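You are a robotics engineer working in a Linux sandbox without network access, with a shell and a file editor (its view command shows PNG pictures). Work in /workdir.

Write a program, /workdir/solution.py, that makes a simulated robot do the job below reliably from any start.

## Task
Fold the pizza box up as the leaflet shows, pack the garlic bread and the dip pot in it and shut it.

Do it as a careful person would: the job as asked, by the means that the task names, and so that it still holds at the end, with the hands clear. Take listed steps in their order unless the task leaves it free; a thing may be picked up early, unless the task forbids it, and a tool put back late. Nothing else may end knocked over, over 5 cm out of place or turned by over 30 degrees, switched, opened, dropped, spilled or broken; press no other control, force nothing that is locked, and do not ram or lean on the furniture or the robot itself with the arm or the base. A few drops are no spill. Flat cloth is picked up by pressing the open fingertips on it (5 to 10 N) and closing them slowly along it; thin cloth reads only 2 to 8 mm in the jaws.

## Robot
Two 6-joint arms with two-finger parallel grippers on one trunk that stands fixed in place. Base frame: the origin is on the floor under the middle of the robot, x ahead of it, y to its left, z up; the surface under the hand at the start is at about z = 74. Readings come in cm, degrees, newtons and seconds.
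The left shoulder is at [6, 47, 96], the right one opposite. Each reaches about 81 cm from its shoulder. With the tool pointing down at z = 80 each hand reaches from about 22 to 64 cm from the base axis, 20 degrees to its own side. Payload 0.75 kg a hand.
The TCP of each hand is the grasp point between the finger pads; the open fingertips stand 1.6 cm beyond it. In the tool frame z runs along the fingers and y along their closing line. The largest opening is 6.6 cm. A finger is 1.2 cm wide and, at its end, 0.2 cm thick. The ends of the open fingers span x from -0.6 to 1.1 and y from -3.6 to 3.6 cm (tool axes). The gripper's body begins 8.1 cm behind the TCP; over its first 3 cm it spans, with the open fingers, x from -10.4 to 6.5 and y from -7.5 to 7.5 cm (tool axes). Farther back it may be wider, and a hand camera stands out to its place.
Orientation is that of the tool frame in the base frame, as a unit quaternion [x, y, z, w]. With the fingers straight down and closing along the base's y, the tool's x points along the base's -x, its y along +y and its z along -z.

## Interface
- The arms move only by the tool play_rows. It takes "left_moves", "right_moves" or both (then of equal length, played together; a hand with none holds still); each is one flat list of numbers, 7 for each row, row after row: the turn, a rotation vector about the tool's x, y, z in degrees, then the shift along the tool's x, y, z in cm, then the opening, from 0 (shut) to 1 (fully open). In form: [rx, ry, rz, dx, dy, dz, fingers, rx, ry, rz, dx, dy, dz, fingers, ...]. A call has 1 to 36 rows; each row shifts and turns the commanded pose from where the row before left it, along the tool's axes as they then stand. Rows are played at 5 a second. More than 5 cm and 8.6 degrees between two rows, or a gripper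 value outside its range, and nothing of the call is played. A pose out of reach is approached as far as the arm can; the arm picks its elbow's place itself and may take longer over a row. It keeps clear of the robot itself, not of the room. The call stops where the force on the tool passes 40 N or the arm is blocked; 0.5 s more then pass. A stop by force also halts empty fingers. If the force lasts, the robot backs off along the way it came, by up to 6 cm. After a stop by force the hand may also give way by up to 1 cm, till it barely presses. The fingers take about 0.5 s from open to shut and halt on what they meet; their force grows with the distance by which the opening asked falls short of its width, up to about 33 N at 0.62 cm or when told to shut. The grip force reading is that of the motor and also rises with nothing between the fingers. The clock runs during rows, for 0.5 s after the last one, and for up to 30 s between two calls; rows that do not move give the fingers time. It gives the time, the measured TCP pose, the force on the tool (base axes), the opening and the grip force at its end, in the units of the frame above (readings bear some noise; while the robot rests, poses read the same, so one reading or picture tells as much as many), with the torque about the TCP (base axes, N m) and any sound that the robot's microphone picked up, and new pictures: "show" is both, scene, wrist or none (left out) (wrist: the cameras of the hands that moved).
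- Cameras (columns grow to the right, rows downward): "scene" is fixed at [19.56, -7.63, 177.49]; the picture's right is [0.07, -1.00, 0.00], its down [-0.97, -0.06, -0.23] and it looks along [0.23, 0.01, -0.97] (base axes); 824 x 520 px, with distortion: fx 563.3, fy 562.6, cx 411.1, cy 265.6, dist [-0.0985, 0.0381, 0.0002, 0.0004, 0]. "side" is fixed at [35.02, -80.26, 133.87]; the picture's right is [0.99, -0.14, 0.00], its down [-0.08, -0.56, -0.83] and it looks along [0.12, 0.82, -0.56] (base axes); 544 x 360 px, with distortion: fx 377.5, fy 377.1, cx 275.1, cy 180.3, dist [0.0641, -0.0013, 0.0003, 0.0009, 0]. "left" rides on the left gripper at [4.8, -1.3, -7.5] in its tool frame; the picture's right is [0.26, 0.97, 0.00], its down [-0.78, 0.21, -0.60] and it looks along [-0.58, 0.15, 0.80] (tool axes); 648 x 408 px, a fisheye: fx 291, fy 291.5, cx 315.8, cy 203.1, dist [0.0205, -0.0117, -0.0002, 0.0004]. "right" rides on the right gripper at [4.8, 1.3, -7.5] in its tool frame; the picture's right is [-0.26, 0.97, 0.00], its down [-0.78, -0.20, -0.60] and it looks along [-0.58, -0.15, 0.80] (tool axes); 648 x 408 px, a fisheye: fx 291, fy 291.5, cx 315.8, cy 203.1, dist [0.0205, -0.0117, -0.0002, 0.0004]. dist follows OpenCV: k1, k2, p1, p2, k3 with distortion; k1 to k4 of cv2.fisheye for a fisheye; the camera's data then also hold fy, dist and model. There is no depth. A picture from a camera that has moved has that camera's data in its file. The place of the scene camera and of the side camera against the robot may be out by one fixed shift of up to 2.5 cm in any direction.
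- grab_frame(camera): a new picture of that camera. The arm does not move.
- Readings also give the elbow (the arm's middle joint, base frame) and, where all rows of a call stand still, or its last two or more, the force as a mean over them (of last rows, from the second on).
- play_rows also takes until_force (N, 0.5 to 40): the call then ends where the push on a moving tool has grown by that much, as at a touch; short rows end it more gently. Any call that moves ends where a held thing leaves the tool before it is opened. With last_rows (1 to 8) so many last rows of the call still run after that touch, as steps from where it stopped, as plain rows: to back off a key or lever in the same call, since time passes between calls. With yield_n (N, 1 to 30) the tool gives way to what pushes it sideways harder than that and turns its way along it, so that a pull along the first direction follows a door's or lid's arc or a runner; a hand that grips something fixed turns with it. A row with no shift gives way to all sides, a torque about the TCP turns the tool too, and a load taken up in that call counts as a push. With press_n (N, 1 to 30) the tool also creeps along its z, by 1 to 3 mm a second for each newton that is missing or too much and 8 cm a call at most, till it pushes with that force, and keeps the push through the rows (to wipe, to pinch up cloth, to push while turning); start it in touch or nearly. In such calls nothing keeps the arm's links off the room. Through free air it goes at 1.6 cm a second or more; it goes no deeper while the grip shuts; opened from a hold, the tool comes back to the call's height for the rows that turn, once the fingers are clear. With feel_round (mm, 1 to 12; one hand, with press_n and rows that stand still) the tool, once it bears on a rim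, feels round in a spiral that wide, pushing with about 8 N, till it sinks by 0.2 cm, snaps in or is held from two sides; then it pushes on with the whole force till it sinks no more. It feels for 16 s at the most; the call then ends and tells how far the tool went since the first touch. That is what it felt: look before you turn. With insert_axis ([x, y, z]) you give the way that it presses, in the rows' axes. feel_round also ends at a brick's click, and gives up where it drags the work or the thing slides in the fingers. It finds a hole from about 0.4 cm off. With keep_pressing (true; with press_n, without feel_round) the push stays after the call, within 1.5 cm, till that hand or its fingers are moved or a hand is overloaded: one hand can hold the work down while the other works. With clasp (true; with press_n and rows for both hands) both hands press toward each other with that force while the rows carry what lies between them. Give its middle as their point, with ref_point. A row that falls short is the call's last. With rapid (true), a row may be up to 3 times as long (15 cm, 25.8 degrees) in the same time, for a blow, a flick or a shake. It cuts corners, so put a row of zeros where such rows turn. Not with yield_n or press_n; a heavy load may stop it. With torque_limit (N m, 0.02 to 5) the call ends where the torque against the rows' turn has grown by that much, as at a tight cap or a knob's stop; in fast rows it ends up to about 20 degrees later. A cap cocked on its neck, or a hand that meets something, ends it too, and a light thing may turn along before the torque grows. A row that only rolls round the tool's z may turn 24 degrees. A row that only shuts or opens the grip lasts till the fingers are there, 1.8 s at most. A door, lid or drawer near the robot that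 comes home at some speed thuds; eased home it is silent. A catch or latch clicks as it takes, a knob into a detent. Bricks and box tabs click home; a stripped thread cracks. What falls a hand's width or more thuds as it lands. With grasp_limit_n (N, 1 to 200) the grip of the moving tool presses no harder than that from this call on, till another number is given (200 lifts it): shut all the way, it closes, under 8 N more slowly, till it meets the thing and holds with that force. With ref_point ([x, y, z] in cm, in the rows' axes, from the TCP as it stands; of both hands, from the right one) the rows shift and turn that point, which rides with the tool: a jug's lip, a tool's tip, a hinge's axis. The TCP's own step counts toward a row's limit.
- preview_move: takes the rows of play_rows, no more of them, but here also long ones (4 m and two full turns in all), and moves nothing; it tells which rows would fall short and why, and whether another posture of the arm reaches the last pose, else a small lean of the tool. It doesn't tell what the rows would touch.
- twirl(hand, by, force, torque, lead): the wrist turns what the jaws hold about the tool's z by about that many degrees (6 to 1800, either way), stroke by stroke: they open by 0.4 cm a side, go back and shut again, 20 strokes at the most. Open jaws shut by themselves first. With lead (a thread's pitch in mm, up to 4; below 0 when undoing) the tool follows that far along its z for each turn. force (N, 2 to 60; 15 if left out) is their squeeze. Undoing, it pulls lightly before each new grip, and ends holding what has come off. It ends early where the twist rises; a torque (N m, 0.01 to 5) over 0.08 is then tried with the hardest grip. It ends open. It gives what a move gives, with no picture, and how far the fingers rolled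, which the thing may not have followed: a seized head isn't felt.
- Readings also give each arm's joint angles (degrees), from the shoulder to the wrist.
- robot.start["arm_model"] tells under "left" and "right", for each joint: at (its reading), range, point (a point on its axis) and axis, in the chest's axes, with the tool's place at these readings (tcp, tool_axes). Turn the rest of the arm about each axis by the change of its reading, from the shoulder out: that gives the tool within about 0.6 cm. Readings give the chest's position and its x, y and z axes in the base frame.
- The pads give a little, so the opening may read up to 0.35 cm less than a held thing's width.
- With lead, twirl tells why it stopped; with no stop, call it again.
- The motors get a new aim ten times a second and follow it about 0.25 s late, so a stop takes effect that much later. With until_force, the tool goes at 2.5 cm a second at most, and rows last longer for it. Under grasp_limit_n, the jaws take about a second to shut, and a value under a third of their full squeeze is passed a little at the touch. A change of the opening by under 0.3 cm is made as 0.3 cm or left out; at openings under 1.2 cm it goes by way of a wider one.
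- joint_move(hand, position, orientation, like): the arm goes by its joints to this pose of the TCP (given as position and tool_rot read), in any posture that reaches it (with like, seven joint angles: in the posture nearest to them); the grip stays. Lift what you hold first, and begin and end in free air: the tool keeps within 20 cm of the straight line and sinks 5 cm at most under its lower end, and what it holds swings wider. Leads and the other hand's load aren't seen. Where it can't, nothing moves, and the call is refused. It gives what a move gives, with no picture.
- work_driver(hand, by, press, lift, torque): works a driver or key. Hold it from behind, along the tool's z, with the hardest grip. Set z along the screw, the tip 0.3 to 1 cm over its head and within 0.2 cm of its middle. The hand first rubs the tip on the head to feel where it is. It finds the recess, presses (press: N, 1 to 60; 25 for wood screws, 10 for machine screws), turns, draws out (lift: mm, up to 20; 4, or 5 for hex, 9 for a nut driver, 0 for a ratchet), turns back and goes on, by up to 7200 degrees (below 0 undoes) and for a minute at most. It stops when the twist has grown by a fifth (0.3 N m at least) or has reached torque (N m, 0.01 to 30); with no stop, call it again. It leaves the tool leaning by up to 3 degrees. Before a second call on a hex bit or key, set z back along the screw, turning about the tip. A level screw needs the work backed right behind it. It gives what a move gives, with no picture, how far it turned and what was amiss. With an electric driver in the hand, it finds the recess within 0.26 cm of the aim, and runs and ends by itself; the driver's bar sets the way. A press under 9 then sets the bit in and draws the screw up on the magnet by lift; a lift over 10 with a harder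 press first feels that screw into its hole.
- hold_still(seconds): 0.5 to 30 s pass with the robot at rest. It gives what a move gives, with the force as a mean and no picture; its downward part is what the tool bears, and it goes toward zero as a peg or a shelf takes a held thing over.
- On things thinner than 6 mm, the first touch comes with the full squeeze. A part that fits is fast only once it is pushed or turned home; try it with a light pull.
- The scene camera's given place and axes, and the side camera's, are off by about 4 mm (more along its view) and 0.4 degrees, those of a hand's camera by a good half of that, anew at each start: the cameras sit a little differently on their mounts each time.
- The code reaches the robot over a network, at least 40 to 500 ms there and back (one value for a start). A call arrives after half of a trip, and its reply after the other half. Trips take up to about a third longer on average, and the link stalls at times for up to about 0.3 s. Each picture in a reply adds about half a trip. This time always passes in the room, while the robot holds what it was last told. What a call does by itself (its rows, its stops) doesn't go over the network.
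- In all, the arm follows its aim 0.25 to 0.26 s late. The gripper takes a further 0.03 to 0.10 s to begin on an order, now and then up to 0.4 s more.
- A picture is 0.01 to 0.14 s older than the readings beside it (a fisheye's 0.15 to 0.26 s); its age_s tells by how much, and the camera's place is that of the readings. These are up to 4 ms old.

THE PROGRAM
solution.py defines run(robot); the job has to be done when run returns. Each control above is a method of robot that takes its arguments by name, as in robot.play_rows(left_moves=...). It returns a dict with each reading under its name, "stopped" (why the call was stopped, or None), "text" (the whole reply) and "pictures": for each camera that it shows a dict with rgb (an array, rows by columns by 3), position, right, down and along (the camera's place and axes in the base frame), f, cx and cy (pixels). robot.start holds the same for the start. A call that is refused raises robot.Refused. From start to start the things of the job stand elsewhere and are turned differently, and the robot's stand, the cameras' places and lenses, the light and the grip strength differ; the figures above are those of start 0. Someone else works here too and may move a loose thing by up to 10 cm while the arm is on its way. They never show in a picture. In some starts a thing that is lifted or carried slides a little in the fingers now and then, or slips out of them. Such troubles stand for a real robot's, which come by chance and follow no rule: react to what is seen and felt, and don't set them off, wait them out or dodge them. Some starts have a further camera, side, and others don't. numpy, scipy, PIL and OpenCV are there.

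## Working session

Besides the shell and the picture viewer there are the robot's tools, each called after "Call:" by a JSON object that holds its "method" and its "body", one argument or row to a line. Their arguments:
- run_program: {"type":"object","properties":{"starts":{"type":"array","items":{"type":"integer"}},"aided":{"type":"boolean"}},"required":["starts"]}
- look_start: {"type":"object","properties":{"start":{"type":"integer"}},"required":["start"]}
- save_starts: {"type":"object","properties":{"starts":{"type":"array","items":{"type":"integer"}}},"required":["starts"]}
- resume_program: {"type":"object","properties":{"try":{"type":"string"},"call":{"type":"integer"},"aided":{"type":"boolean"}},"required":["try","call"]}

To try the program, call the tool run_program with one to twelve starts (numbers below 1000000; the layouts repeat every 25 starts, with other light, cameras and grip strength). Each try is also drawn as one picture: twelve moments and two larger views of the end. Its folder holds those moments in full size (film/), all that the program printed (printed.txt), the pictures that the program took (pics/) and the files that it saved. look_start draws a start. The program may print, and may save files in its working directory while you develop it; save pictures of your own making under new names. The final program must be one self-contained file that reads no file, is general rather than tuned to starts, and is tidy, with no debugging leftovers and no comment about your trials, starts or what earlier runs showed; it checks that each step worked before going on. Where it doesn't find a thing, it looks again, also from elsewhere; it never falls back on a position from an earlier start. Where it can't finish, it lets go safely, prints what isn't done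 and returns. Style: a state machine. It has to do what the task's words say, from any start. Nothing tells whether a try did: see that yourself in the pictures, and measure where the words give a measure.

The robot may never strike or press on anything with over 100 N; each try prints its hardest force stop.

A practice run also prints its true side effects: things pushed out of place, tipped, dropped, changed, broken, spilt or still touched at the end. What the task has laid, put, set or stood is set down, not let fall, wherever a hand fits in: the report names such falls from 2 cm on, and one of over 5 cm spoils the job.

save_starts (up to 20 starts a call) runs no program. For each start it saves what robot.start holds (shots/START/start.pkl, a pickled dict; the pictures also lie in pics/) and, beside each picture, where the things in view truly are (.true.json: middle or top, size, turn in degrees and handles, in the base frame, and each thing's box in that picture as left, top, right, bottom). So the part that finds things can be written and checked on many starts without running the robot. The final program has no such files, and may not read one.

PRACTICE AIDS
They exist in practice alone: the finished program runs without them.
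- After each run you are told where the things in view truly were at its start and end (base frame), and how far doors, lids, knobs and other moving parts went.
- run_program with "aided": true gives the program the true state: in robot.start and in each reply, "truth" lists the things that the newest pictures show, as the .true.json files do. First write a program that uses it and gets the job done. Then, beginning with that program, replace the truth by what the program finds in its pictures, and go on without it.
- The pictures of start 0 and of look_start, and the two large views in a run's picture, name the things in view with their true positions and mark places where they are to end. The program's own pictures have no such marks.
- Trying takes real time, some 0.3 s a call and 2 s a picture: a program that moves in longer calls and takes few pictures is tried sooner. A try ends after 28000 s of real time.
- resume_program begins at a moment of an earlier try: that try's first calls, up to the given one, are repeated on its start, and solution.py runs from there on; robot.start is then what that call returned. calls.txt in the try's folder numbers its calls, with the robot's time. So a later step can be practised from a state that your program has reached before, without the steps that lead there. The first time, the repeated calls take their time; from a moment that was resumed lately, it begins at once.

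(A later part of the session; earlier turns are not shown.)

Call:
{"method": "run_program", "body": {
  "starts": [3,4,5,6,7,9],
  "aided": true
}}

```text
start 3: the program ran to its end; ended at 2007 s after 1716 calls; force stops 48, the hardest at 40 N; side effects: none; picture: runs/122_start3/film.png
truly, at the start (base frame, cm): pizza box middle [41.4, -5.5, 74.1], turned 18.0 degrees; garlic bread middle [49.4, 32.9, 75.2], turned -74.0 degrees; pizza box inside top [41.3, -5.3, 74.3], turned 18.0 degrees; dip pot middle [39.4, -34.3, 75.1], turned -29.0 degrees; pizza box left front ear middle [34.1, -20.7, 74.1], turned to -0.0 degrees (shut 90.0, open 0.0); pizza box front wall middle [45.1, -17.0, 74.1], turned to -0.0 degrees (shut 90.0, open 0.0); pizza box wall top middle [45.9, -19.7, 74.1], turned to -0.0 degrees (shut 90.0, open 0.0); pizza box inner wall middle [46.8, -22.3, 74.1], turned to 0.0 degrees (shut 90.0, open 0.0); pizza box left side middle [30.3, -9.0, 74.1], turned to 0.0 degrees (shut 90.0, open 0.0); pizza box back wall middle [37.7, 6.1, 74.1], turned to -0.0 degrees (shut 90.0, open 0.0); pizza box lid middle [34.1, 17.1, 74.1], turned to 0.0 degrees (shut 90.0, open 0.0); pizza box left lid wing middle [23.9, 14.2, 74.1], turned to 0.0 degrees (shut 90.0, open 0.0); pizza box left back ear middle [26.6, 2.5, 74.1], turned to 0.0 degrees (shut 90.0, open 0.0); pizza box right front ear middle [56.2, -13.6, 74.1], turned to -0.0 degrees (shut 90.0, open 0.0); pizza box right lid wing middle [44.1, 20.7, 74.1], turned to 0.0 degrees (shut 90.0, open 0.0); pizza box right back ear middle [48.7, 9.6, 74.1], turned to 0.0 degrees (shut 90.0, open 0.0)
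truly, at the end (base frame, cm): pizza box middle [37.9, -1.1, 74.1], turned 2.0 degrees; pizza box inside top [37.9, -1.0, 74.3], turned 2.0 degrees; pizza box wall top middle [38.3, -10.5, 79.0], turned to 91.8 degrees (shut 90.0, open 0.0); pizza box front wall middle [38.3, -10.8, 76.6], turned to 89.4 degrees (shut 90.0, open 0.0); pizza box inner wall middle [38.3, -10.1, 76.6], turned to 87.4 degrees (shut 90.0, open 0.0); pizza box lid flap middle [38.3, -9.6, 76.4], turned to 85.3 degrees (shut 90.0, open 0.0); pizza box back wall middle [37.5, 8.6, 76.6], turned to 87.6 degrees (shut 90.0, open 0.0); pizza box left side middle [28.8, -1.5, 76.6], turned to 89.7 degrees (shut 90.0, open 0.0); pizza box left lid wing middle [29.6, -1.0, 76.8], turned to 101.2 degrees (shut 90.0, open 0.0); pizza box lid middle [37.9, -0.4, 78.7], turned to 94.4 degrees (shut 90.0, open 0.0); pizza box right side middle [47.1, -0.7, 76.6], turned to 90.0 degrees (shut 90.0, open 0.0)
truly, parts that move: pizza box left front ear turns from 90 (shut) to 0 (open) degrees: -0 at the start, -28.9 to 146.2 on the way, 89.6 at the end; pizza box front wall turns from 90 (shut) to 0 (open) degrees: -0 at the start, -0 to 90.9 on the way, 89.4 at the end; pizza box wall top turns from 90 (shut) to 0 (open) degrees: -0 at the start, -1.3 to 110.9 on the way, 91.8 at the end; pizza box inner wall turns from 90 (shut) to 0 (open) degrees: 0 at the start, -0.9 to 107.5 on the way, 87.4 at the end; pizza box left side turns from 90 (shut) to 0 (open) degrees: 0 at the start, 0 to 147 on the way, 89.7 at the end; pizza box back wall turns from 90 (shut) to 0 (open) degrees: -0 at the start, -0.9 to 90.5 on the way, 87.6 at the end; pizza box lid turns from 90 (shut) to 0 (open) degrees: 0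 at the start, -0.3 to 94.5 on the way, 94.4 at the end; pizza box left lid wing turns from 90 (shut) to 0 (open) degrees: 0 at the start, 0 to 172 on the way, 101.2 at the end
position 60 43,-8,-7 41,-9,-15 39,-8,-18 | 
  ? 104 fold_side [0.1 -0.1 0.1] fs=2+37
  ? 135 fold_side [-0.0 -0.1 -0.0] fs=14+20
sides 83 p2 S p14 S p0 p0 ! p0 ! p0 p0 ! p0 ! p0 ! p0 ! p0 ! p0 ! ! p0 p0 ! p0 ! p0 ! p0 ! p0 ! p0 ! p0 ! p0 ! p0 40,-9,-17 ! p0 ! p0 ! p0 ! p0 ! p0 ! p0 ! p0 ! p0 ! p0 ! p0 | ns=11 fs=87 ffe=-22 fbe=-22
Setback in raising the sides: the near side does not come up.
sides 841 40,-11,-15 | 
Setback in raising the sides: the robot stopped.
sides 858 40,-9,-17 ! ! p0 ! p0 ! p0 ! p0 ! p0 ! ! p0 ! p0 ! p0 ! p0 ! p0 ! ! p0 ! p0 ! p0 ! p0 ! p0 40,-9,-17 S | ns=86 nfe=-13 nbe=-11
ears 1257 F F F F | nfe=86 nbe=88 ffe=83 fbe=89
hook 1333 ! p0 p2 p7 S | front=10 top=64 inner=7
front_wall 1416  | front=90 top=83 inner=96 ffe=90
back_wall 1456 p4 | back=28
wings 1487 F F | back=0 nw=47 fw=38
crease_wings 1537 S ! S S | top=91 inner=88 nw=102 fw=102
back_wall 1604  | back=19
flap 1623 F | back=14 flap=56
pack 1638  | 
shut 1676  | back=88 lid=94 flap=85
The box is folded, packed and shut.

start 4: the program ran to its end; ended at 1155 s after 780 calls; force stops 2, the hardest at 40 N; side effects: none; picture: runs/122_start4/film.png
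truly, at the start (base frame, cm): pizza box middle [39.6, -22.9, 74.1], turned 29.0 degrees; garlic bread middle [31.7, 26.7, 75.2], turned 151.0 degrees; pizza box inside top [39.6, -22.7, 74.3], turned 29.0 degrees; dip pot middle [54.8, -51.4, 75.1], turned 17.0 degrees; pizza box lid middle [28.2, -2.1, 74.1], turned to -0.0 degrees (shut 90.0, open 0.0); pizza box right lid wing middle [37.3, 3.3, 74.1], turned to 0.0 degrees (shut 90.0, open 0.0); pizza box lid flap middle [22.8, 7.7, 74.1], turned to 0.0 degrees (shut 90.0, open 0.0); pizza box left lid wing middle [18.7, -6.9, 74.1], turned to 0.0 degrees (shut 90.0, open 0.0); pizza box back wall middle [33.8, -12.2, 74.1], turned to -0.0 degrees (shut 90.0, open 0.0); pizza box right back ear middle [44.0, -6.7, 74.1], turned to 0.0 degrees (shut 90.0, open 0.0); pizza box left back ear middle [23.7, -17.9, 74.1], turned to 0.0 degrees (shut 90.0, open 0.0); pizza box right side middle [49.8, -17.3, 74.1], turned to 0.0 degrees (shut 90.0, open 0.0); pizza box left side middle [29.5, -28.5, 74.1], turned to 0.0 degrees (shut 90.0, open 0.0); pizza box front wall middle [45.5, -33.5, 74.1], turned to -0.0 degrees (shut 90.0, open 0.0); pizza box right front ear middle [55.7, -28.0, 74.1], turned to -0.0 degrees (shut 90.0, open 0.0); pizza box left front ear middle [35.4, -39.2, 74.1], turned to -0.0 degrees (shut 90.0, open 0.0)
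truly, at the end (base frame, cm): pizza box middle [37.7, -1.0, 74.1], turned 3.0 degrees; pizza box inside top [37.7, -0.8, 74.3], turned 3.0 degrees; pizza box wall top middle [38.2, -10.3, 79.0], turned to 92.1 degrees (shut 90.0, open 0.0); pizza box front wall middle [38.3, -10.7, 76.6], turned to 89.4 degrees (shut 90.0, open 0.0); pizza box inner wall middle [38.2, -10.0, 76.6], turned to 87.2 degrees (shut 90.0, open 0.0); pizza box lid flap middle [38.2, -9.5, 76.4], turned to 85.2 degrees (shut 90.0, open 0.0); pizza box back wall middle [37.2, 8.7, 76.6], turned to 87.6 degrees (shut 90.0, open 0.0); pizza box left side middle [28.6, -1.5, 76.6], turned to 90.0 degrees (shut 90.0, open 0.0); pizza box left lid wing middle [29.4, -1.0, 76.8], turned to 101.0 degrees (shut 90.0, open 0.0); pizza box lid middle [37.7, -0.3, 78.7], turned to 94.4 degrees (shut 90.0, open 0.0); pizza box right side middle [46.9, -0.5, 76.6], turned to 89.6 degrees (shut 90.0, open 0.0)
truly, parts that move: pizza box lid turns from 90 (shut) to 0 (open) degrees: -0 at the start, -0.5 to 94.5 on the way, 94.4 at the end; pizza box right lid wing turns from 90 (shut) to 0 (open) degrees: 0 at the start, 0 to 172 on the way, 101.6 at the end; pizza box lid flap turns from 90 (shut) to 0 (open) degrees: 0 at the start, 0 to 103.8 on the way, 85.2 at the end; pizza box left lid wing turns from 90 (shut) to 0 (open) degrees: 0 at the start, 0 to 172 on the way, 101 at the end; pizza box back wall turns from 90 (shut) to 0 (open) degrees: -0 at the start, -1.5 to 90.5 on the way, 87.6 at the end; pizza box right back ear turns from 90 (shut) to 0 (open) degrees: 0 at the start, -44.6 to 148.6 on the way, 90 at the end; pizza box left back ear turns from 90 (shut) to 0 (open) degrees: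 0 at the start, -34.5 to 150.8 on the way, 89.5 at the end; pizza box right side turns from 90 (shut) to 0 (open) degrees: 0 at the start, 0 to 151.1 on the way, 89.6 at the end
position 40 44,-16,9 44,-11,-9 42,-9,-13 41,-9,-14 41,-9,-15 39,-8,-18 | 
  ? 208 fold_side [-0.1 0.0 0.2] nfe=0-18
  ? 212 slide_to [-0.1 0.0 0.2] nfe=0-18
  ? 219 fold_side [-0.1 -0.0 0.3] nfe=0-18
  ? 230 fold_side [-0.1 -0.0 0.2] nfe=0-18
  ? 241 fold_side [-0.1 0.0 0.3] nfe=0-18
  ? 252 fold_side [-0.1 -0.1 0.3] nfe=0-18
  ? 264 fold_side [-0.1 -0.0 0.3] nfe=0-18
  ? 275 fold_side [-0.1 -0.1 0.3] nfe=0-17
sides 81 p2 p13 p22 S p0 p0 p0 p0 p0 p0 p0 p0 p0 p0 ! S S | ns=87 nfe=-18 nbe=-8 fs=87 ffe=-19 fbe=-19
ears 312 F F F F | nfe=87 nbe=89 ffe=84 fbe=83
hook 388 p1 p2 p2 ! p2 p2 p7 S | front=9 top=67
front_wall 502  | front=90 top=83 inner=96 ffe=90
back_wall 545 p4 | back=28 lid=6
wings 578 F F | back=0 nw=51 fw=46
crease_wings 625 S S | top=91 inner=88 nw=102 fw=102
back_wall 669  | back=20
flap 688 F | back=14 flap=57
pack 703  | 
shut 741  | back=88 lid=94 flap=85 fbe=90
The box is folded, packed and shut.

start 5: the program ran to its end; ended at 1634 s after 1175 calls; force stops 6, the hardest at 40 N; side effects: none; picture: runs/122_start5/film.png
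truly, at the start (base frame, cm): pizza box middle [42.5, -5.0, 74.1], turned 6.0 degrees; garlic bread middle [26.4, 41.8, 75.2], turned -103.0 degrees; pizza box inside top [42.5, -4.9, 74.3], turned 6.0 degrees; dip pot middle [34.5, -33.7, 75.1], turned 76.0 degrees; pizza box left front ear middle [32.3, -18.4, 74.1], turned to -0.0 degrees (shut 90.0, open 0.0); pizza box left side middle [31.0, -6.2, 74.1], turned to 0.0 degrees (shut 90.0, open 0.0); pizza box left back ear middle [29.8, 5.8, 74.1], turned to 0.0 degrees (shut 90.0, open 0.0); pizza box left lid wing middle [29.5, 17.8, 74.1], turned to 0.0 degrees (shut 90.0, open 0.0); pizza box back wall middle [41.3, 7.0, 74.1], turned to -0.0 degrees (shut 90.0, open 0.0); pizza box front wall middle [43.8, -17.1, 74.1], turned to -0.0 degrees (shut 90.0, open 0.0); pizza box lid middle [40.1, 18.6, 74.1], turned to 0.0 degrees (shut 90.0, open 0.0); pizza box wall top middle [44.1, -19.9, 74.1], turned to -0.0 degrees (shut 90.0, open 0.0); pizza box inner wall middle [44.4, -22.6, 74.1], turned to 0.0 degrees (shut 90.0, open 0.0); pizza box right lid wing middle [50.6, 20.0, 74.1], turned to 0.0 degrees (shut 90.0, open 0.0); pizza box right back ear middle [52.8, 8.2, 74.1], turned to 0.0 degrees (shut 90.0, open 0.0); pizza box lid flap middle [39.0, 29.7, 74.1], turned to 0.0 degrees (shut 90.0, open 0.0)
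truly, at the end (base frame, cm): pizza box middle [37.7, -1.9, 74.1], turned 3.0 degrees; pizza box inside top [37.7, -1.7, 74.3], turned 3.0 degrees; pizza box wall top middle [38.3, -11.2, 79.0], turned to 94.8 degrees (shut 90.0, open 0.0); pizza box front wall middle [38.3, -11.5, 76.6], turned to 89.5 degrees (shut 90.0, open 0.0); pizza box inner wall middle [38.3, -10.8, 76.6], turned to 84.5 degrees (shut 90.0, open 0.0); pizza box left side middle [28.6, -2.4, 76.6], turned to 90.2 degrees (shut 90.0, open 0.0); pizza box back wall middle [37.1, 7.9, 76.6], turned to 87.6 degrees (shut 90.0, open 0.0); pizza box left lid wing middle [29.4, -1.9, 76.8], turned to 100.5 degrees (shut 90.0, open 0.0); pizza box lid middle [37.7, -1.2, 78.7], turned to 94.5 degrees (shut 90.0, open 0.0); pizza box right side middle [46.8, -1.3, 76.6], turned to 90.5 degrees (shut 90.0, open 0.0)
truly, parts that move: pizza box left front ear turns from 90 (shut) to 0 (open) degrees: -0 at the start, -39.5 to 147.1 on the way, 89.6 at the end; pizza box left side turns from 90 (shut) to 0 (open) degrees: 0 at the start, 0 to 149.4 on the way, 90.2 at the end; pizza box left back ear turns from 90 (shut) to 0 (open) degrees: 0 at the start, -34.5 to 151 on the way, 89.5 at the end; pizza box left lid wing turns from 90 (shut) to 0 (open) degrees: 0 at the start, 0 to 172 on the way, 100.5 at the end; pizza box back wall turns from 90 (shut) to 0 (open) degrees: -0 at the start, -1.4 to 90.5 on the way, 87.6 at the end; pizza box front wall turns from 90 (shut) to 0 (open) degrees: -0 at the start, -0.2 to 90.6 on the way, 89.5 at the end; pizza box lid turns from 90 (shut) to 0 (open) degrees: 0 at the start, -0.5 to 94.5 on the way, 94.5 at the end; pizza box wall top turns from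 90 (shut) to 0 (open) degrees: -0 at the start, -0.1 to 120.6 on the way, 94.8 at the end
0-8
  ? 228 fold_side [-0.1 0.0 -0.3] nfe=0-14 nbe=0-8
  ? 240 fold_side [0.0 0.0 -0.0] nfe=0-14 nbe=0-8
  ? 252 fold_side [-0.1 0.0 -0.3] nfe=0-14 nbe=0-8
  ? 264 fold_side [-0.1 0.0 -0.2] nfe=0-14 nbe=0-8
  ? 276 fold_side [-0.1 0.0 -0.2] nfe=0-14 nbe=0-8
  ? 281 fold_side [-0.1 0.1 -0.2] nfe=0-14
  ? 285 slide_to [-0.1 0.1 -0.2] nfe=0-14
  ? 291 slide_to [-0.1 0.0 -0.0] nfe=0-14
  ? 299 fold_side [-0.2 0.0 -0.3] nfe=0-14
  ? 311 fold_side [-0.0 0.0 -0.0] nfe=0-14
  ? 323 fold_side [-0.0 0.0 -0.0] nfe=0-14
  ? 335 fold_side [-0.0 0.0 -0.0] nfe=0-14
  ? 347 fold_side [-0.1 0.0 -0.1] nfe=0-14
  ? 359 fold_side [-0.0 0.0 -0.0] nfe=0-13
  ? 364 fold_side [-0.1 0.1 -0.0] nfe=0-11
  ? 368 slide_to [-0.1 0.1 -0.0] nfe=0-11
  ? 375 fold_side [-0.1 0.0 -0.0] nfe=0-10
  ? 387 fold_side [-0.1 0.0 -0.2] nfe=0-10
  ? 399 fold_side [-0.1 0.0 -0.1] nfe=0-10
  ? 411 fold_side [-0.0 0.0 -0.2] nfe=0-10
  ? 423 fold_side [-0.1 0.0 -0.1] nfe=0-10
  ? 435 fold_side [-0.1 0.0 -0.1] nfe=0-9
  ? 440 fold_side [-0.1 0.1 -0.1] nfe=0-10
  ? 444 slide_to [-0.1 0.1 -0.1] nfe=0-10
  ? 450 slide_to [-0.1 0.1 -0.0] nfe=0-10
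  ? 458 fold_side [-0.1 0.1 -0.1] nfe=0-10
  ? 470 fold_side [-0.0 0.1 -0.0] nfe=0-10
  ? 482 fold_side [-0.1 0.1 -0.1] nfe=0-9
  ? 494 fold_side [-0.1 0.1 -0.0] nfe=0-9
  ? 506 fold_side [-0.0 0.1 -0.0] nfe=0-9
  ? 518 fold_side [-0.1 -0.0 -0.2] nfe=0-9
  ? 523 fold_side [-0.1 0.1 -0.2] ns=0+9 nfe=0-9
  ? 527 slide_to [-0.1 0.1 -0.3] ns=0+9 nfe=0-9
  ? 534 fold_side [-0.1 0.0 -0.1] ns=0+9 nfe=0-9
  ? 546 fold_side [-0.1 0.0 -0.2] nfe=0-9
  ? 558 fold_side [-0.1 0.0 -0.2] nfe=0-9
  ? 570 fold_side [-0.0 0.0 -0.2] nfe=0-8
  ? 599 fold_side [-0.1 0.1 -0.3] nfe=0-10
sides 75 p5 p14 S p0 p0 p0 p0 p0 p0 p0 p0 p0 p0 39,-8,-19 p0 p0 p0 p0 p0 p0 p0 p0 p0 p0 39,-8,-18 p0 p0 p0 p0 p0 p0 p0 p0 p0 p0 | fs=89 ffe=-28 fbe=-28
Setback in raising the sides: the near side does not come up.
sides 608 p0 p0 S | ns=88 nfe=-19 nbe=-7
ears 651 F F F F | nfe=86 nbe=89 ffe=84 fbe=88
hook 727 ! p0 p3 ! p3 ! p3 ! p3 ! p3 ! p3 p5 | front=5
Setback in creasing the top of the front wall: an end of the blank does not come off the table.
hook 849 S | top=70
front_wall 891  | front=89 top=85 inner=94 ffe=90
back_wall 933 p4 | back=30 lid=5
wings 963 F F | back=0 nw=48 fw=47
crease_wings 1014 S S | top=93 inner=86 nw=101 fw=102
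back_wall 1058  | back=19
flap 1077 F | flap=57
pack 1092  | 
  ? 1163 tuck [0.0 0.0 0.0] flap=85-20
shut 1135  | back=88 lid=94 flap=85
The box is folded, packed and shut.

start 6: the program ran to its end; ended at 1226 s after 890 calls; force stops 5, the hardest at 40 N; side effects: none; picture: runs/122_start6/film.png
truly, at the start (base frame, cm): pizza box middle [43.7, 0.7, 74.1], turned 6.0 degrees; garlic bread middle [54.4, 47.5, 75.2], turned 93.0 degrees; pizza box inside top [43.7, 0.8, 74.3], turned 6.0 degrees; dip pot middle [60.4, -33.3, 75.1], turned -86.0 degrees; pizza box left back ear middle [30.9, 11.4, 74.1], turned to 0.0 degrees (shut 90.0, open 0.0); pizza box left lid wing middle [30.6, 23.4, 74.1], turned to 0.0 degrees (shut 90.0, open 0.0); pizza box back wall middle [42.4, 12.7, 74.1], turned to -0.0 degrees (shut 90.0, open 0.0); pizza box lid middle [41.2, 24.2, 74.1], turned to 0.0 degrees (shut 90.0, open 0.0); pizza box left side middle [32.2, -0.6, 74.1], turned to 0.0 degrees (shut 90.0, open 0.0); pizza box lid flap middle [40.0, 35.3, 74.1], turned to 0.0 degrees (shut 90.0, open 0.0); pizza box right back ear middle [54.0, 13.9, 74.1], turned to 0.0 degrees (shut 90.0, open 0.0); pizza box right lid wing middle [51.7, 25.7, 74.1], turned to 0.0 degrees (shut 90.0, open 0.0); pizza box right side middle [55.3, 1.9, 74.1], turned to 0.0 degrees (shut 90.0, open 0.0); pizza box left front ear middle [33.5, -12.8, 74.1], turned to -0.0 degrees (shut 90.0, open 0.0); pizza box front wall middle [45.0, -11.4, 74.1], turned to -0.0 degrees (shut 90.0, open 0.0)
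truly, at the end (base frame, cm): pizza box middle [38.3, -1.3, 74.1], turned 3.0 degrees; pizza box inside top [38.3, -1.2, 74.3], turned 3.0 degrees; pizza box wall top middle [38.8, -10.7, 79.0], turned to 91.2 degrees (shut 90.0, open 0.0); pizza box front wall middle [38.8, -11.0, 76.6], turned to 89.4 degrees (shut 90.0, open 0.0); pizza box inner wall middle [38.8, -10.3, 76.6], turned to 88.0 degrees (shut 90.0, open 0.0); pizza box lid flap middle [38.8, -9.8, 76.4], turned to 85.2 degrees (shut 90.0, open 0.0); pizza box back wall middle [37.7, 8.4, 76.6], turned to 87.6 degrees (shut 90.0, open 0.0); pizza box left side middle [29.2, -1.8, 76.6], turned to 90.6 degrees (shut 90.0, open 0.0); pizza box left lid wing middle [29.8, -1.3, 76.8], turned to 98.2 degrees (shut 90.0, open 0.0); pizza box lid middle [38.2, -0.6, 78.7], turned to 94.4 degrees (shut 90.0, open 0.0); pizza box right side middle [47.4, -0.8, 76.6], turned to 90.0 degrees (shut 90.0, open 0.0)
truly, parts that move: pizza box left back ear turns from 90 (shut) to 0 (open) degrees: 0 at the start, -33 to 150.6 on the way, 89.5 at the end; pizza box left lid wing turns from 90 (shut) to 0 (open) degrees: 0 at the start, 0 to 168.8 on the way, 98.2 at the end; pizza box back wall turns from 90 (shut) to 0 (open) degrees: -0 at the start, -1.9 to 90.5 on the way, 87.6 at the end; pizza box lid turns from 90 (shut) to 0 (open) degrees: 0 at the start, -0.9 to 94.4 on the way, 94.4 at the end; pizza box left side turns from 90 (shut) to 0 (open) degrees: 0 at the start, 0 to 148.4 on the way, 90.6 at the end; pizza box lid flap turns from 90 (shut) to 0 (open) degrees: 0 at the start, 0 to 106.7 on the way, 85.2 at the end; pizza box right back ear turns from 90 (shut) to 0 (open) degrees: 0 at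 the start, -33.3 to 148.9 on the way, 90 at the end; pizza box right lid wing turns from 90 (shut) to 0 (open) degrees: 0 at the start, 0 to 172 on the way, 101.1 at the end
position 58 43,-8,-8 41,-9,-13 40,-9,-15 39,-8,-17 | 
  ? 211 fold_side [-0.1 0.1 -0.0] ns=0+12 nfe=0-18 nbe=0-13
  ? 215 slide_to [-0.1 0.0 -0.1] ns=0+12 nfe=0-18 nbe=0-13
  ? 222 fold_side [-0.1 0.0 -0.0] ns=0+12 nfe=0-18 nbe=0-13
  ? 234 fold_side [-0.1 0.1 0.0] nfe=0-18 nbe=0-13
  ? 246 fold_side [-0.0 0.1 -0.1] nfe=0-18 nbe=0-13
  ? 258 fold_side [0.0 0.0 0.0] nfe=0-18 nbe=0-13
  ? 270 fold_side [-0.0 0.0 0.1] nfe=0-18 nbe=0-13
  ? 282 fold_side [-0.0 0.0 -0.1] nfe=0-18 nbe=0-13
  ? 287 fold_side [-0.1 0.0 0.0] ns=0+12 nfe=0-18 nbe=0-10
  ? 291 slide_to [-0.1 0.0 0.0] ns=0+12 nfe=0-18 nbe=0-9
  ? 298 fold_side [-0.0 0.1 -0.0] ns=0+12 nfe=0-18 nbe=0-9
  ? 318 fold_side [-0.1 0.0 -0.2] nfe=0-18 nbe=0-9
  ? 338 fold_side [-0.0 0.0 0.0] nfe=0-18 nbe=0-9
  ? 354 fold_side [-0.0 0.0 0.0] nfe=0-18 nbe=0-9
  ? 374 fold_side [0.0 -0.0 0.2] nfe=0-18 nbe=0-9
  ? 385 fold_side [0.0 -0.0 0.2] nfe=0-18 nbe=0-9
  ? 390 fold_side [-0.1 0.0 0.1] nfe=0-19 nbe=0-14
  ? 394 slide_to [-0.1 0.0 0.1] nfe=0-19 nbe=0-14
  ? 401 fold_side [-0.1 0.1 -0.1] nfe=0-19 nbe=0-14
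  ? 420 fold_side [-0.0 0.1 -0.0] nfe=0-19 nbe=0-14
  ? 432 fold_side [0.0 -0.0 0.2] nfe=0-19 nbe=0-14
  ? 443 fold_side [-0.0 0.0 0.1] nfe=0-19 nbe=0-14
sides 87 p2 p14 S p0 p0 p0 p0 p0 p0 p0 p0 p0 p0 ! p0 ! p0 p0 ! p0 p0 ! ! p0 p0 p0 S | ns=87 nfe=-17 nbe=-10 fs=86 ffe=-14 fbe=-14
ears 452 F F F F | nfe=84 nbe=88 ffe=85 fbe=84
hook 528 p7 S | front=10 top=67
front_wall 585  | front=90 top=82 inner=97 nfe=90
back_wall 627 p4 | back=30
wings 658 F F | back=0 nw=50 fw=50
crease_wings 714 S S | top=90 inner=89 nw=100 fw=102
back_wall 758  | back=19
flap 777 F | back=12 flap=57
pack 795  | 
shut 832  | back=88 lid=94 flap=85 fbe=90
The box is folded, packed and shut.

start 7: the program ran to its end; ended at 1464 s after 1048 calls; force stops 6, the hardest at 40 N; side effects: none; picture: runs/122_start7/film.png
truly, at the start (base frame, cm): pizza box middle [50.1, -0.7, 74.1], turned -10.0 degrees; garlic bread middle [36.9, 37.7, 75.2], turned -162.0 degrees; pizza box inside top [50.2, -0.6, 74.3], turned -10.0 degrees; dip pot middle [56.1, -30.3, 75.1], turned -161.0 degrees; pizza box left back ear middle [40.9, 13.2, 74.1], turned to 0.0 degrees (shut 90.0, open 0.0); pizza box left front ear middle [36.5, -10.7, 74.1], turned to -0.0 degrees (shut 90.0, open 0.0); pizza box left lid wing middle [44.0, 24.8, 74.1], turned to 0.0 degrees (shut 90.0, open 0.0); pizza box inner wall middle [46.9, -18.1, 74.1], turned to 0.0 degrees (shut 90.0, open 0.0); pizza box wall top middle [47.4, -15.4, 74.1], turned to -0.0 degrees (shut 90.0, open 0.0); pizza box front wall middle [47.9, -12.7, 74.1], turned to -0.0 degrees (shut 90.0, open 0.0); pizza box back wall middle [52.3, 11.2, 74.1], turned to -0.0 degrees (shut 90.0, open 0.0); pizza box lid middle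 [54.4, 22.6, 74.1], turned to 0.0 degrees (shut 90.0, open 0.0); pizza box left side middle [38.7, 1.4, 74.1], turned to 0.0 degrees (shut 90.0, open 0.0); pizza box right front ear middle [59.3, -14.9, 74.1], turned to -0.0 degrees (shut 90.0, open 0.0); pizza box lid flap middle [56.4, 33.6, 74.1], turned to 0.0 degrees (shut 90.0, open 0.0); pizza box right lid wing middle [64.9, 21.0, 74.1], turned to 0.0 degrees (shut 90.0, open 0.0)
truly, at the end (base frame, cm): pizza box middle [38.2, 0.7, 74.1], turned 4.0 degrees; pizza box inside top [38.2, 0.8, 74.3], turned 4.0 degrees; pizza box wall top middle [38.8, -8.7, 79.1], turned to 90.4 degrees (shut 90.0, open 0.0); pizza box front wall middle [38.9, -9.0, 76.6], turned to 89.4 degrees (shut 90.0, open 0.0); pizza box inner wall middle [38.8, -8.3, 76.6], turned to 88.8 degrees (shut 90.0, open 0.0); pizza box back wall middle [37.6, 10.4, 76.6], turned to 87.6 degrees (shut 90.0, open 0.0); pizza box lid flap middle [38.8, -7.8, 76.4], turned to 85.3 degrees (shut 90.0, open 0.0); pizza box left side middle [29.1, 0.1, 76.6], turned to 89.6 degrees (shut 90.0, open 0.0); pizza box left lid wing middle [29.9, 0.6, 76.8], turned to 100.9 degrees (shut 90.0, open 0.0); pizza box lid middle [38.2, 1.4, 78.7], turned to 94.4 degrees (shut 90.0, open 0.0); pizza box right side middle [47.4, 1.3, 76.6], turned to 90.3 degrees (shut 90.0, open 0.0)
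truly, parts that move: pizza box left back ear turns from 90 (shut) to 0 (open) degrees: 0 at the start, -26.9 to 149 on the way, 90 at the end; pizza box left front ear turns from 90 (shut) to 0 (open) degrees: -0 at the start, -27.9 to 146 on the way, 89.6 at the end; pizza box left lid wing turns from 90 (shut) to 0 (open) degrees: 0 at the start, 0 to 172 on the way, 100.9 at the end; pizza box inner wall turns from 90 (shut) to 0 (open) degrees: 0 at the start, -1.4 to 108.3 on the way, 88.8 at the end; pizza box wall top turns from 90 (shut) to 0 (open) degrees: -0 at the start, -0 to 117.7 on the way, 90.4 at the end; pizza box front wall turns from 90 (shut) to 0 (open) degrees: -0 at the start, -0.2 to 91.1 on the way, 89.4 at the end; pizza box back wall turns from 90 (shut) to 0 (open) degrees: -0 at the start, -1.4 to 90.6 on the way, 87.6 at the end; pizza box lid turns from 90 (shut) to 0 (open) degrees: 0 at the start, -0.3 to 94.5 on the way, 94.4 at the end
position 55 41,-7,-16 39,-8,-17 | 
  ? 196 fold_side [-0.0 -0.0 0.3] nfe=0-16
  ? 200 slide_to [-0.0 -0.0 0.3] nfe=0-15
  ? 207 fold_side [-0.1 0.0 0.1] nfe=0-15
  ? 218 fold_side [-0.0 0.0 0.4] nfe=0-15
  ? 230 fold_side [-0.0 -0.0 0.3] nfe=0-15
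  ? 241 fold_side [0.0 -0.1 0.4] nfe=0-15
  ? 261 fold_side [0.0 -0.0 0.6] nfe=0-15
  ? 281 fold_side [0.0 0.0 0.5] nfe=0-15
sides 72 p2 p12 p19 S p0 p0 p0 p0 p0 p0 p0 p0 ! p0 ! p0 S | ns=86 nfe=-12 nbe=-9 fs=88 ffe=-26 fbe=-26
ears 294 F F F F F | nfe=84 nbe=88 ffe=82 fbe=90
hook 388 p1 ! p1 p1 ! ! p1 ! p1 p1 p1 p6 | top=6
Setback in creasing the top of the front wall: an end of the blank does not come off the table.
hook 506 p8 S | front=9 top=68
front_wall 561  | front=90 top=82 inner=97 nfe=90 ffe=90
back_wall 603 p0 p0 p1 p1 p1 p1 p1 p1 | 
Setback in raising the back wall: an end of the blank does not come off the table.
back_wall 723 p1 p1 p1 p2 p3 | back=29
wings 804 F F | back=0 nw=46 fw=41
crease_wings 851 S S | top=89 inner=90 nw=102 fw=102
back_wall 895  | back=20
flap 914 F | back=13 flap=56
pack 935  | 
shut 975  | back=88 lid=94 flap=85
The box is folded, packed and shut.

start 9: the program ran to its end; ended at 1151 s after 697 calls; force stops 1, the hardest at 40 N; side effects: none; picture: runs/122_start9/film.png
truly, at the start (base frame, cm): pizza box middle [42.1, -0.1, 74.1], turned 7.0 degrees; garlic bread middle [64.8, 45.7, 75.2], turned 167.0 degrees; pizza box inside top [42.1, 0.0, 74.3], turned 7.0 degrees; dip pot middle [50.8, -39.4, 75.1], turned 18.0 degrees; pizza box back wall middle [40.6, 11.9, 74.1], turned to -0.0 degrees (shut 90.0, open 0.0); pizza box lid middle [39.2, 23.4, 74.1], turned to 0.0 degrees (shut 90.0, open 0.0); pizza box left back ear middle [29.1, 10.4, 74.1], turned to 0.0 degrees (shut 90.0, open 0.0); pizza box left lid wing middle [28.6, 22.4, 74.1], turned to 0.0 degrees (shut 90.0, open 0.0); pizza box right back ear middle [52.1, 13.3, 74.1], turned to 0.0 degrees (shut 90.0, open 0.0);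 pizza box right lid wing middle [49.7, 25.0, 74.1], turned to 0.0 degrees (shut 90.0, open 0.0); pizza box lid flap middle [37.8, 34.5, 74.1], turned to 0.0 degrees (shut 90.0, open 0.0); pizza box left front ear middle [32.1, -13.7, 74.1], turned to -0.0 degrees (shut 90.0, open 0.0); pizza box left side middle [30.6, -1.6, 74.1], turned to 0.0 degrees (shut 90.0, open 0.0); pizza box front wall middle [43.6, -12.2, 74.1], turned to -0.0 degrees (shut 90.0, open 0.0); pizza box wall top middle [44.0, -14.9, 74.1], turned to -0.0 degrees (shut 90.0, open 0.0); pizza box right side middle [53.7, 1.3, 74.1], turned to 0.0 degrees (shut 90.0, open 0.0)
truly, at the end (base frame, cm): pizza box inside top [38.1, -1.4, 74.3], turned 3.0 degrees; pizza box wall top middle [38.6, -10.9, 79.0], turned to 91.4 degrees (shut 90.0, open 0.0); pizza box front wall middle [38.6, -11.2, 76.6], turned to 89.4 degrees (shut 90.0, open 0.0); pizza box inner wall middle [38.5, -10.5, 76.6], turned to 88.0 degrees (shut 90.0, open 0.0); pizza box left side middle [29.0, -1.9, 76.6], turned to 89.6 degrees (shut 90.0, open 0.0); pizza box left lid wing middle [29.8, -1.5, 76.8], turned to 100.5 degrees (shut 90.0, open 0.0); pizza box back wall middle [37.7, 8.2, 76.6], turned to 87.6 degrees (shut 90.0, open 0.0); pizza box lid middle [38.1, -0.8, 78.7], turned to 94.5 degrees (shut 90.0, open 0.0); pizza box right side middle [47.3, -1.1, 76.6], turned to 90.0 degrees (shut 90.0, open 0.0)
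truly, parts that move: pizza box back wall turns from 90 (shut) to 0 (open) degrees: -0 at the start, -1.7 to 90.5 on the way, 87.6 at the end; pizza box lid turns from 90 (shut) to 0 (open) degrees: 0 at the start, -0.9 to 94.5 on the way, 94.5 at the end; pizza box left back ear turns from 90 (shut) to 0 (open) degrees: 0 at the start, -26.9 to 147.8 on the way, 89.4 at the end; pizza box left lid wing turns from 90 (shut) to 0 (open) degrees: 0 at the start, 0 to 172 on the way, 100.5 at the end; pizza box right back ear turns from 90 (shut) to 0 (open) degrees: 0 at the start, -70.1 to 150.8 on the way, 90 at the end; pizza box right lid wing turns from 90 (shut) to 0 (open) degrees: 0 at the start, 0 to 172 on the way, 101.8 at the end; pizza box lid flap turns from 90 (shut) to 0 (open) degrees: 0 at the start, 0 to 102.7 on the way, 85 at the end; pizza box left front ear turns from 90 (shut) to 0 (open) degrees: -0 at the start, -27.9 to 145.9 on the way, 89.6 at the end
position 39 41,-8,-13 40,-8,-17 | 
  ? 183 fold_side [-0.1 -0.0 0.1] nfe=0-18
  ? 187 slide_to [-0.1 -0.0 0.1] nfe=0-18
  ? 194 fold_side [-0.1 -0.1 0.1] nfe=0-18
  ? 206 fold_side [-0.1 -0.1 0.3] nfe=0-18
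  ? 221 fold_side [-0.1 -0.0 0.2] nfe=0-18
  ? 241 fold_side [-0.1 -0.0 0.2] nfe=0-18
  ? 257 fold_side [-0.1 -0.1 0.2] nfe=0-18
  ? 273 fold_side [-0.1 -0.0 -0.0] nfe=0-18
sides 56 p6 p14 S p0 p0 p0 p0 p0 p0 p0 ! p0 p0 p0 S | ns=86 nfe=-12 nbe=-8 fs=91 ffe=-36 fbe=-36
ears 290 F F F F | nfe=86 nbe=87 ffe=83 fbe=89
hook 366 p5 p9 S | front=10 top=67
front_wall 432  | front=90 top=83 inner=96 ffe=90
back_wall 470 p4 | back=28 lid=10
wings 499 F F | back=0 lid=3 nw=51 fw=47
  ? 574 crease_wings [0.1 -0.0 0.5] lid=0-8
crease_wings 543 S S | top=90 inner=89 nw=102 fw=102
back_wall 587  | back=22
flap 606 F | flap=58
pack 621  | 
shut 658  | back=88 lid=94 flap=85
The box is folded, packed and shut.
```

```bash
cd /workdir && wc -l src/*.py && cat src/f_act.py
```

```text
   73 src/a_geom.py
  297 src/b_arm.py
  238 src/c_see.py
   71 src/d_box.py
  416 src/e_eyes.py
  250 src/f_act.py
  614 src/g_job.py
    5 src/h_main.py
 1964 total
# ---------------------------------------------------------------- what the hands do

SHUT = 0.3                        # opening of the fingers when they serve as one peg
PEG_END = np.array([0.52, 0.37])  # half size of that peg's end along the tool's x and y
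NO_PUSH = np.zeros(3)
FULL_GRIP = 200


def peg(R, towards):
    """Poses of the shut fingers, given by the place of their lower corner on the side 'towards'."""
    corner = PEG_END @ np.abs(towards @ R[:, :2]) * towards - PEG_END @ np.abs(R[2, :2]) * Z
    return lambda point, force=NO_PUSH: Pose(point - corner, R, SHUT, force)


def pad(R, towards, width):
    """Poses of the open fingers, given by the place of the lower corner of the pad that faces 'towards'."""
    across = R[:, 1] * np.sign(R[:, 1] @ towards)
    middle = across * width / 2 + (PEG_END[0] * abs(R[2, 0]) + 0.2 * max(0.0, across[2])) * Z
    return lambda point, force=NO_PUSH: Pose(point + middle, R, width, force)


def polar(angle, first, second):
    """The direction at an angle from the first towards the second, and the one square to it."""
    return cos(angle) * first + sin(angle) * second, cos(angle) * second - sin(angle) * first


class Hands:
    """The moves that the steps are made of. The fore hand is on the side of the front wall, the aft hand on the lid's."""

    def __init__(self, rig, eyes):
        self.rig, self.eyes = rig, eyes

    @property
    def box(self):
        return self.eyes.box

    @property
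    def aft(self):
        return self.rig.arms["left" if self.box.V[1] > 0 else "right"]

    @property
    def fore(self):
        return self.other(self.aft)

    def other(self, arm):
        return self.rig.arms["right" if arm.side > 0 else "left"]

    def own(self, arm):
        """Along the box, towards the arm's own side."""
        return self.box.V if arm is self.aft else -self.box.V

    def station(self, x, y, angle):
        """A place of the box that is given for a lid on the left, mirrored if the lid lies on the right."""
        return np.array([x, y, angle] if self.aft.side > 0 else [x, -y, 180 - angle], float)

    def go(self, arm, *poses, **options):
        self.together({arm: list(poses)}, **options)

    def together(self, paths, **options):
        if not self.rig.move(paths, **options):
            raise Failed("the robot stopped")

    def strive(self, arm, *poses, **options):
        """A move that may end at the force stop; the other hand then takes up its hold again."""
        holder = self.other(arm)
        hold = holder.goal.force
        if self.rig.move({arm: list(poses)}, **options):
            return True
        self.bear(holder, hold)
        return False

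    def bear(self, arm, force):
        """Press on, and more lightly if the robot stops at that."""
        if not any(self.rig.press(arm, share * force) for share in (1, 0.8, 0.6)):
            raise Failed("the robot stopped")

    def dwell(self, seconds):
        self.rig.take(self.rig.robot.hold_still(seconds=seconds))

    @staticmethod
    def over(arm, pose, height):
        """Waypoints to a pose: up, across and down."""
        start, end = (p.but(Z * max(0.0, TABLE + height - p.tip[2]), force=NO_PUSH) for p in (arm.goal, pose))
        return [start, *arm.across(start, end), pose]

    def travel(self, arm, pose, height=8):
        self.go(arm, *self.over(arm, pose, height), free=True)

    @staticmethod
    def aside(arm):
        """A pose out of the scene camera's way."""
        return Pose([22, arm.side * 64, TABLE + 24], DOWN, OPENING)

    def step_aside(self):
        self.together({arm: self.over(arm, self.aside(arm), 20) for arm in self.rig.arms.values()}, free=True)

    def stand_back(self, *arms):
        """Take the hands to where their cameras see the box from its ends."""
        paths = {}
        for arm in arms or self.rig.arms.values():
            height = self.box.height() + 4 if arm is self.aft else 11
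            way = unit([-0.45, arm.side, 0])
            pose = Pose([27.5, arm.side * (28 if arm is self.aft else 24), TABLE + max(14, height)], leaning(12, way, way), OPENING)
            *rise, last = self.over(arm, pose, max(10, height))
            paths[arm] = [p.but(width=arm.goal.width) for p in rise] + [last]
        self.together(paths, free=True, grasp_limit_n=FULL_GRIP)

    def stand(self, arm, point, R, force=16, height=8):
        """Hold card down on the table with the shut fingers."""
        pose = Pose(point + (CARD + 0.1) * Z, R, SHUT)
        self.travel(arm, pose.but(0.8 * Z), height)
        self.go(arm, pose, pose.but(force=-3 * Z), step=0.4)
        self.bear(arm, -force * Z)

    @staticmethod
    def relief(arm, point, most=25):
        """Slope of the fingers away from the shoulder that keeps the arm from stretching."""
        reach = (point - arm.shoulder) * [1, 1, 0]
        return unit(reach) * tan(np.clip((np.linalg.norm(reach) - 47) * 2.5, 0, most))

    def slide(self, place, force=8):
        """Push the flat blank along the table with the shut fingers of both hands: first round, then straight."""
        box = self.box
        pivot, swing = box.at(0, 9), place[2] - box.place[2]
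        turning = [np.r_[(pivot + turn(Z * a) @ (box.origin - pivot))[:2], box.place[2] + a]
                   for a in np.linspace(0, swing, 2 + int(abs(swing) / 4))]
        shifting = np.linspace(turning[-1], place, 2 + int(np.linalg.norm(place - turning[-1])))
        inward = np.clip(29 - box.at(0, 22)[0], 0, 6)
        down, along = {}, {}
        for arm, spot in ((self.fore, (0, -4, CARD)), (self.aft, (inward, 22 - inward, CARD))):
            def touch(point, push=NO_PUSH):
                return Pose(point, tool_axes(-Z + self.relief(arm, point), -X - 0.5 * unit(point - arm.shoulder)), SHUT, push)

            first = touch(box.at(*spot))
            down[arm], along[arm] = self.over(arm, first.but(0.8 * Z), 6), [first, *[first.but(force=-force * Z)] * 3]
            for places in (turning, shifting):
                points = [Box(place).at(*spot) for place in places]
                push = force * (0.6 * unit(points[-1] - points[0] + 1e-6) - Z)
                along[arm] += [touch(point, push) for point in points + points[-1:] * 2]
            along[arm] += [touch(points[-1]), touch(points[-1] + 4 * Z)]
        self.together(down, free=True)
        self.together(along, step=2)

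    def meet(self, arm, finger, edge, out, height, push=7):
        """Feel along the table for a panel's edge. Returns how far from the expected place the fingertips stop."""
        def at(reach, level, force=NO_PUSH):
            return finger(edge + reach * out + level * Z, force)

        def felt():
            return np.array([out, Z]) @ (arm.now().tip - at(0, 0).tip)

        self.travel(arm, at(1.3, 0.6), height)
        self.strive(arm, at(1.3, 0), at(1.3, -0.2, -2.5 * Z), step=0.35)
        reach, floor = felt()
        level = floor = np.clip(floor, -0.3, 0.2)
        for _ in range(7):
            before = reach
            self.strive(arm, at(reach - 0.1, level, -3 * Z - push * out), ease=3)
            reach, rise = felt() - [0, floor]
            stalled = before - reach < 0.17
            if (stalled and reach < 0.45) or reach < -0.8:
                break
            level += 0.08 if stalled else -np.clip(rise - 0.05, 0, 0.4)
        return np.clip(reach, -0.8, 0.45) * out + floor * Z

    @staticmethod
    def rim(finger, hinge, out, length, angle, push, pull):
        """The fingertips at the rim of a panel that stands at the angle; they push towards the crease and pull round it."""
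        along, round_ = polar(angle, out, Z)
        point = (hinge + (length - np.interp(angle, [45, 90, 130, 155], [0, 0.9, 0.8, 1.1])) * along
                 + np.interp(angle, [45, 100], [-0.1, 0.15]) * Z - np.interp(angle, [0, 90], [0, 0.15]) * round_
                 + np.interp(angle, [45, 75, 100], [0, 0.5, 0]) * out)
        return finger(point, pull * min(1, angle / 12) * round_ - push * np.interp(angle, [20, 45, 90], [1, 0.5, 0]) * along)

    def pry(self, arm, finger, hinge, out, length, push, pull, upto, height, brace=0):
        """Lift a panel off the table by the friction of the fingertips on its edge, and let it spring back.

        The other hand holds the card down, and braces it against the push where that arm would give way."""
        holder = self.other(arm)
        hold = holder.goal.force
        hinge = hinge + self.meet(arm, finger, hinge + length * out, out, height)
        if brace:
            self.bear(holder, hold + brace * out)
        pushes = [finger(hinge + length * out, share * (-2 * Z - push * out)) for share in (0.5, 1, 1)]
        lift = [self.rim(finger, hinge, out, length, a, push, pull * np.interp(a, [20, 36], [1, 0.6]))
                for a in [*np.linspace(0, upto, 7), upto]]
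        clear = finger(hinge + (length + 1.5) * out + (length * sin(upto) + 0.3) * Z)
        if not self.strive(arm, *pushes, *lift, clear, step=1.5):
            self.go(arm, arm.goal.but(out), clear)
        if brace:
            self.bear(holder, hold)

    def sweep(self, arm, R, hinge, out, length, start, upto, push, last, height, heel=0):
        """Turn a panel that stands off the table up and over, and stay there till the crease has set.

        Towards the end the hand heels back by that angle, which spares it the joints' friction of reaching out."""
        finger = peg(R, -out)
        reach = length - np.interp(start, [30, 60], [0, 0.8])
        under = min(1.1, reach * sin(start)) - (length - reach) * sin(start)

        def at(angle, push, pull):
            heeled = turn(cross(Z, out) * np.interp(angle, [100, upto], [0, heel])) @ R
            return self.rim(peg(heeled, -out), hinge, out, reach, angle, push, pull).but(-np.interp(angle, [50, 90], [under, 0]) * Z)

        if start < 15:
            self.meet(arm, finger, hinge + length * out, out, height, 5)
        else:
            self.travel(arm, at(start, 0, 0).but((1.5 + (length - reach) + 0.8 * sin(start)) * out + 0.3 * Z), height)
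        angles = np.linspace(start, upto, int((upto - start) / 8) + 2)
        rows = [at(start, push / 2, 0), *[at(a, push, np.interp(a, [start, start + 8, upto - 14, upto], [3, 4.5, 4.5, last])) for a in angles]]
        if not self.strive(arm, *rows):
            upto = min(angles, key=lambda a: np.linalg.norm(at(a, 0, 0).tip - arm.goal.tip))
        self.dwell(6)
        back = [at(a, 0, 0) for a in np.linspace(upto - 10, 0.55 * upto, 5)]
        self.go(arm, *back, back[-1].but(2.5 * out + 0.5 * Z), step=1.2)

    def haul(self, arm, grip, place):
        """Take the box by a wall and slide it to a place; grip gives the hand's pose for a box."""
        start = self.box.place
        pose = grip(self.box)
        self.travel(arm, pose.but(width=4.5))
        self.go(arm, *[pose.but(width=w) for w in (3, 1.5, 0, 0)], grasp_limit_n=22)
        self.go(arm, *[grip(Box(start + t * (place - start))) for t in np.linspace(0, 1, 5)], step=2, swing=5, free=True)
        self.eyes.expect(place)

    def side_grip(self, arm, sign, v):
        way = 1 if arm is self.aft else -1
        return lambda box: Pose(box.at(sign * 9.17, v, 2.8), leaning(25 + 3 * sign, way * box.V, -way * box.V), 0)

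    @staticmethod
    def front_grip(box):
        return Pose(box.at(0, -9.3, 2), leaning(12, -box.V, -box.U), 0)

    def let_go(self, arm):
        pose = arm.goal.but(width=3.0, force=NO_PUSH)
        self.go(arm, pose, pose, pose.but(6 * Z), grasp_limit_n=FULL_GRIP)

    def fork(self, arm, at, start, upto, up, height, wait=6):
        """Take a panel loosely between the fingers, turn it about its crease, wait, and let it spring back.

        'at' gives the hand's pose for an angle of the panel and a share of the pull."""
        first = at(start, 0)
        self.travel(arm, first.but(5 * up, width=5), height)
        self.go(arm, first.but(width=5), first.but(width=2.5), first, first,
                *[at(a, 1) for a in np.linspace(start + 5, upto, int((upto - start) / 10))], step=1.3)
        self.dwell(wait)
        back = [at(a, 0).but(width=w) for a, w in zip(np.linspace(upto - 5, 0.54 * upto, 6), (1.3, 1.4, 1.6, 1.9, 2.2, 2.4))]
        self.go(arm, *back, step=2)
        return back[-1]
```

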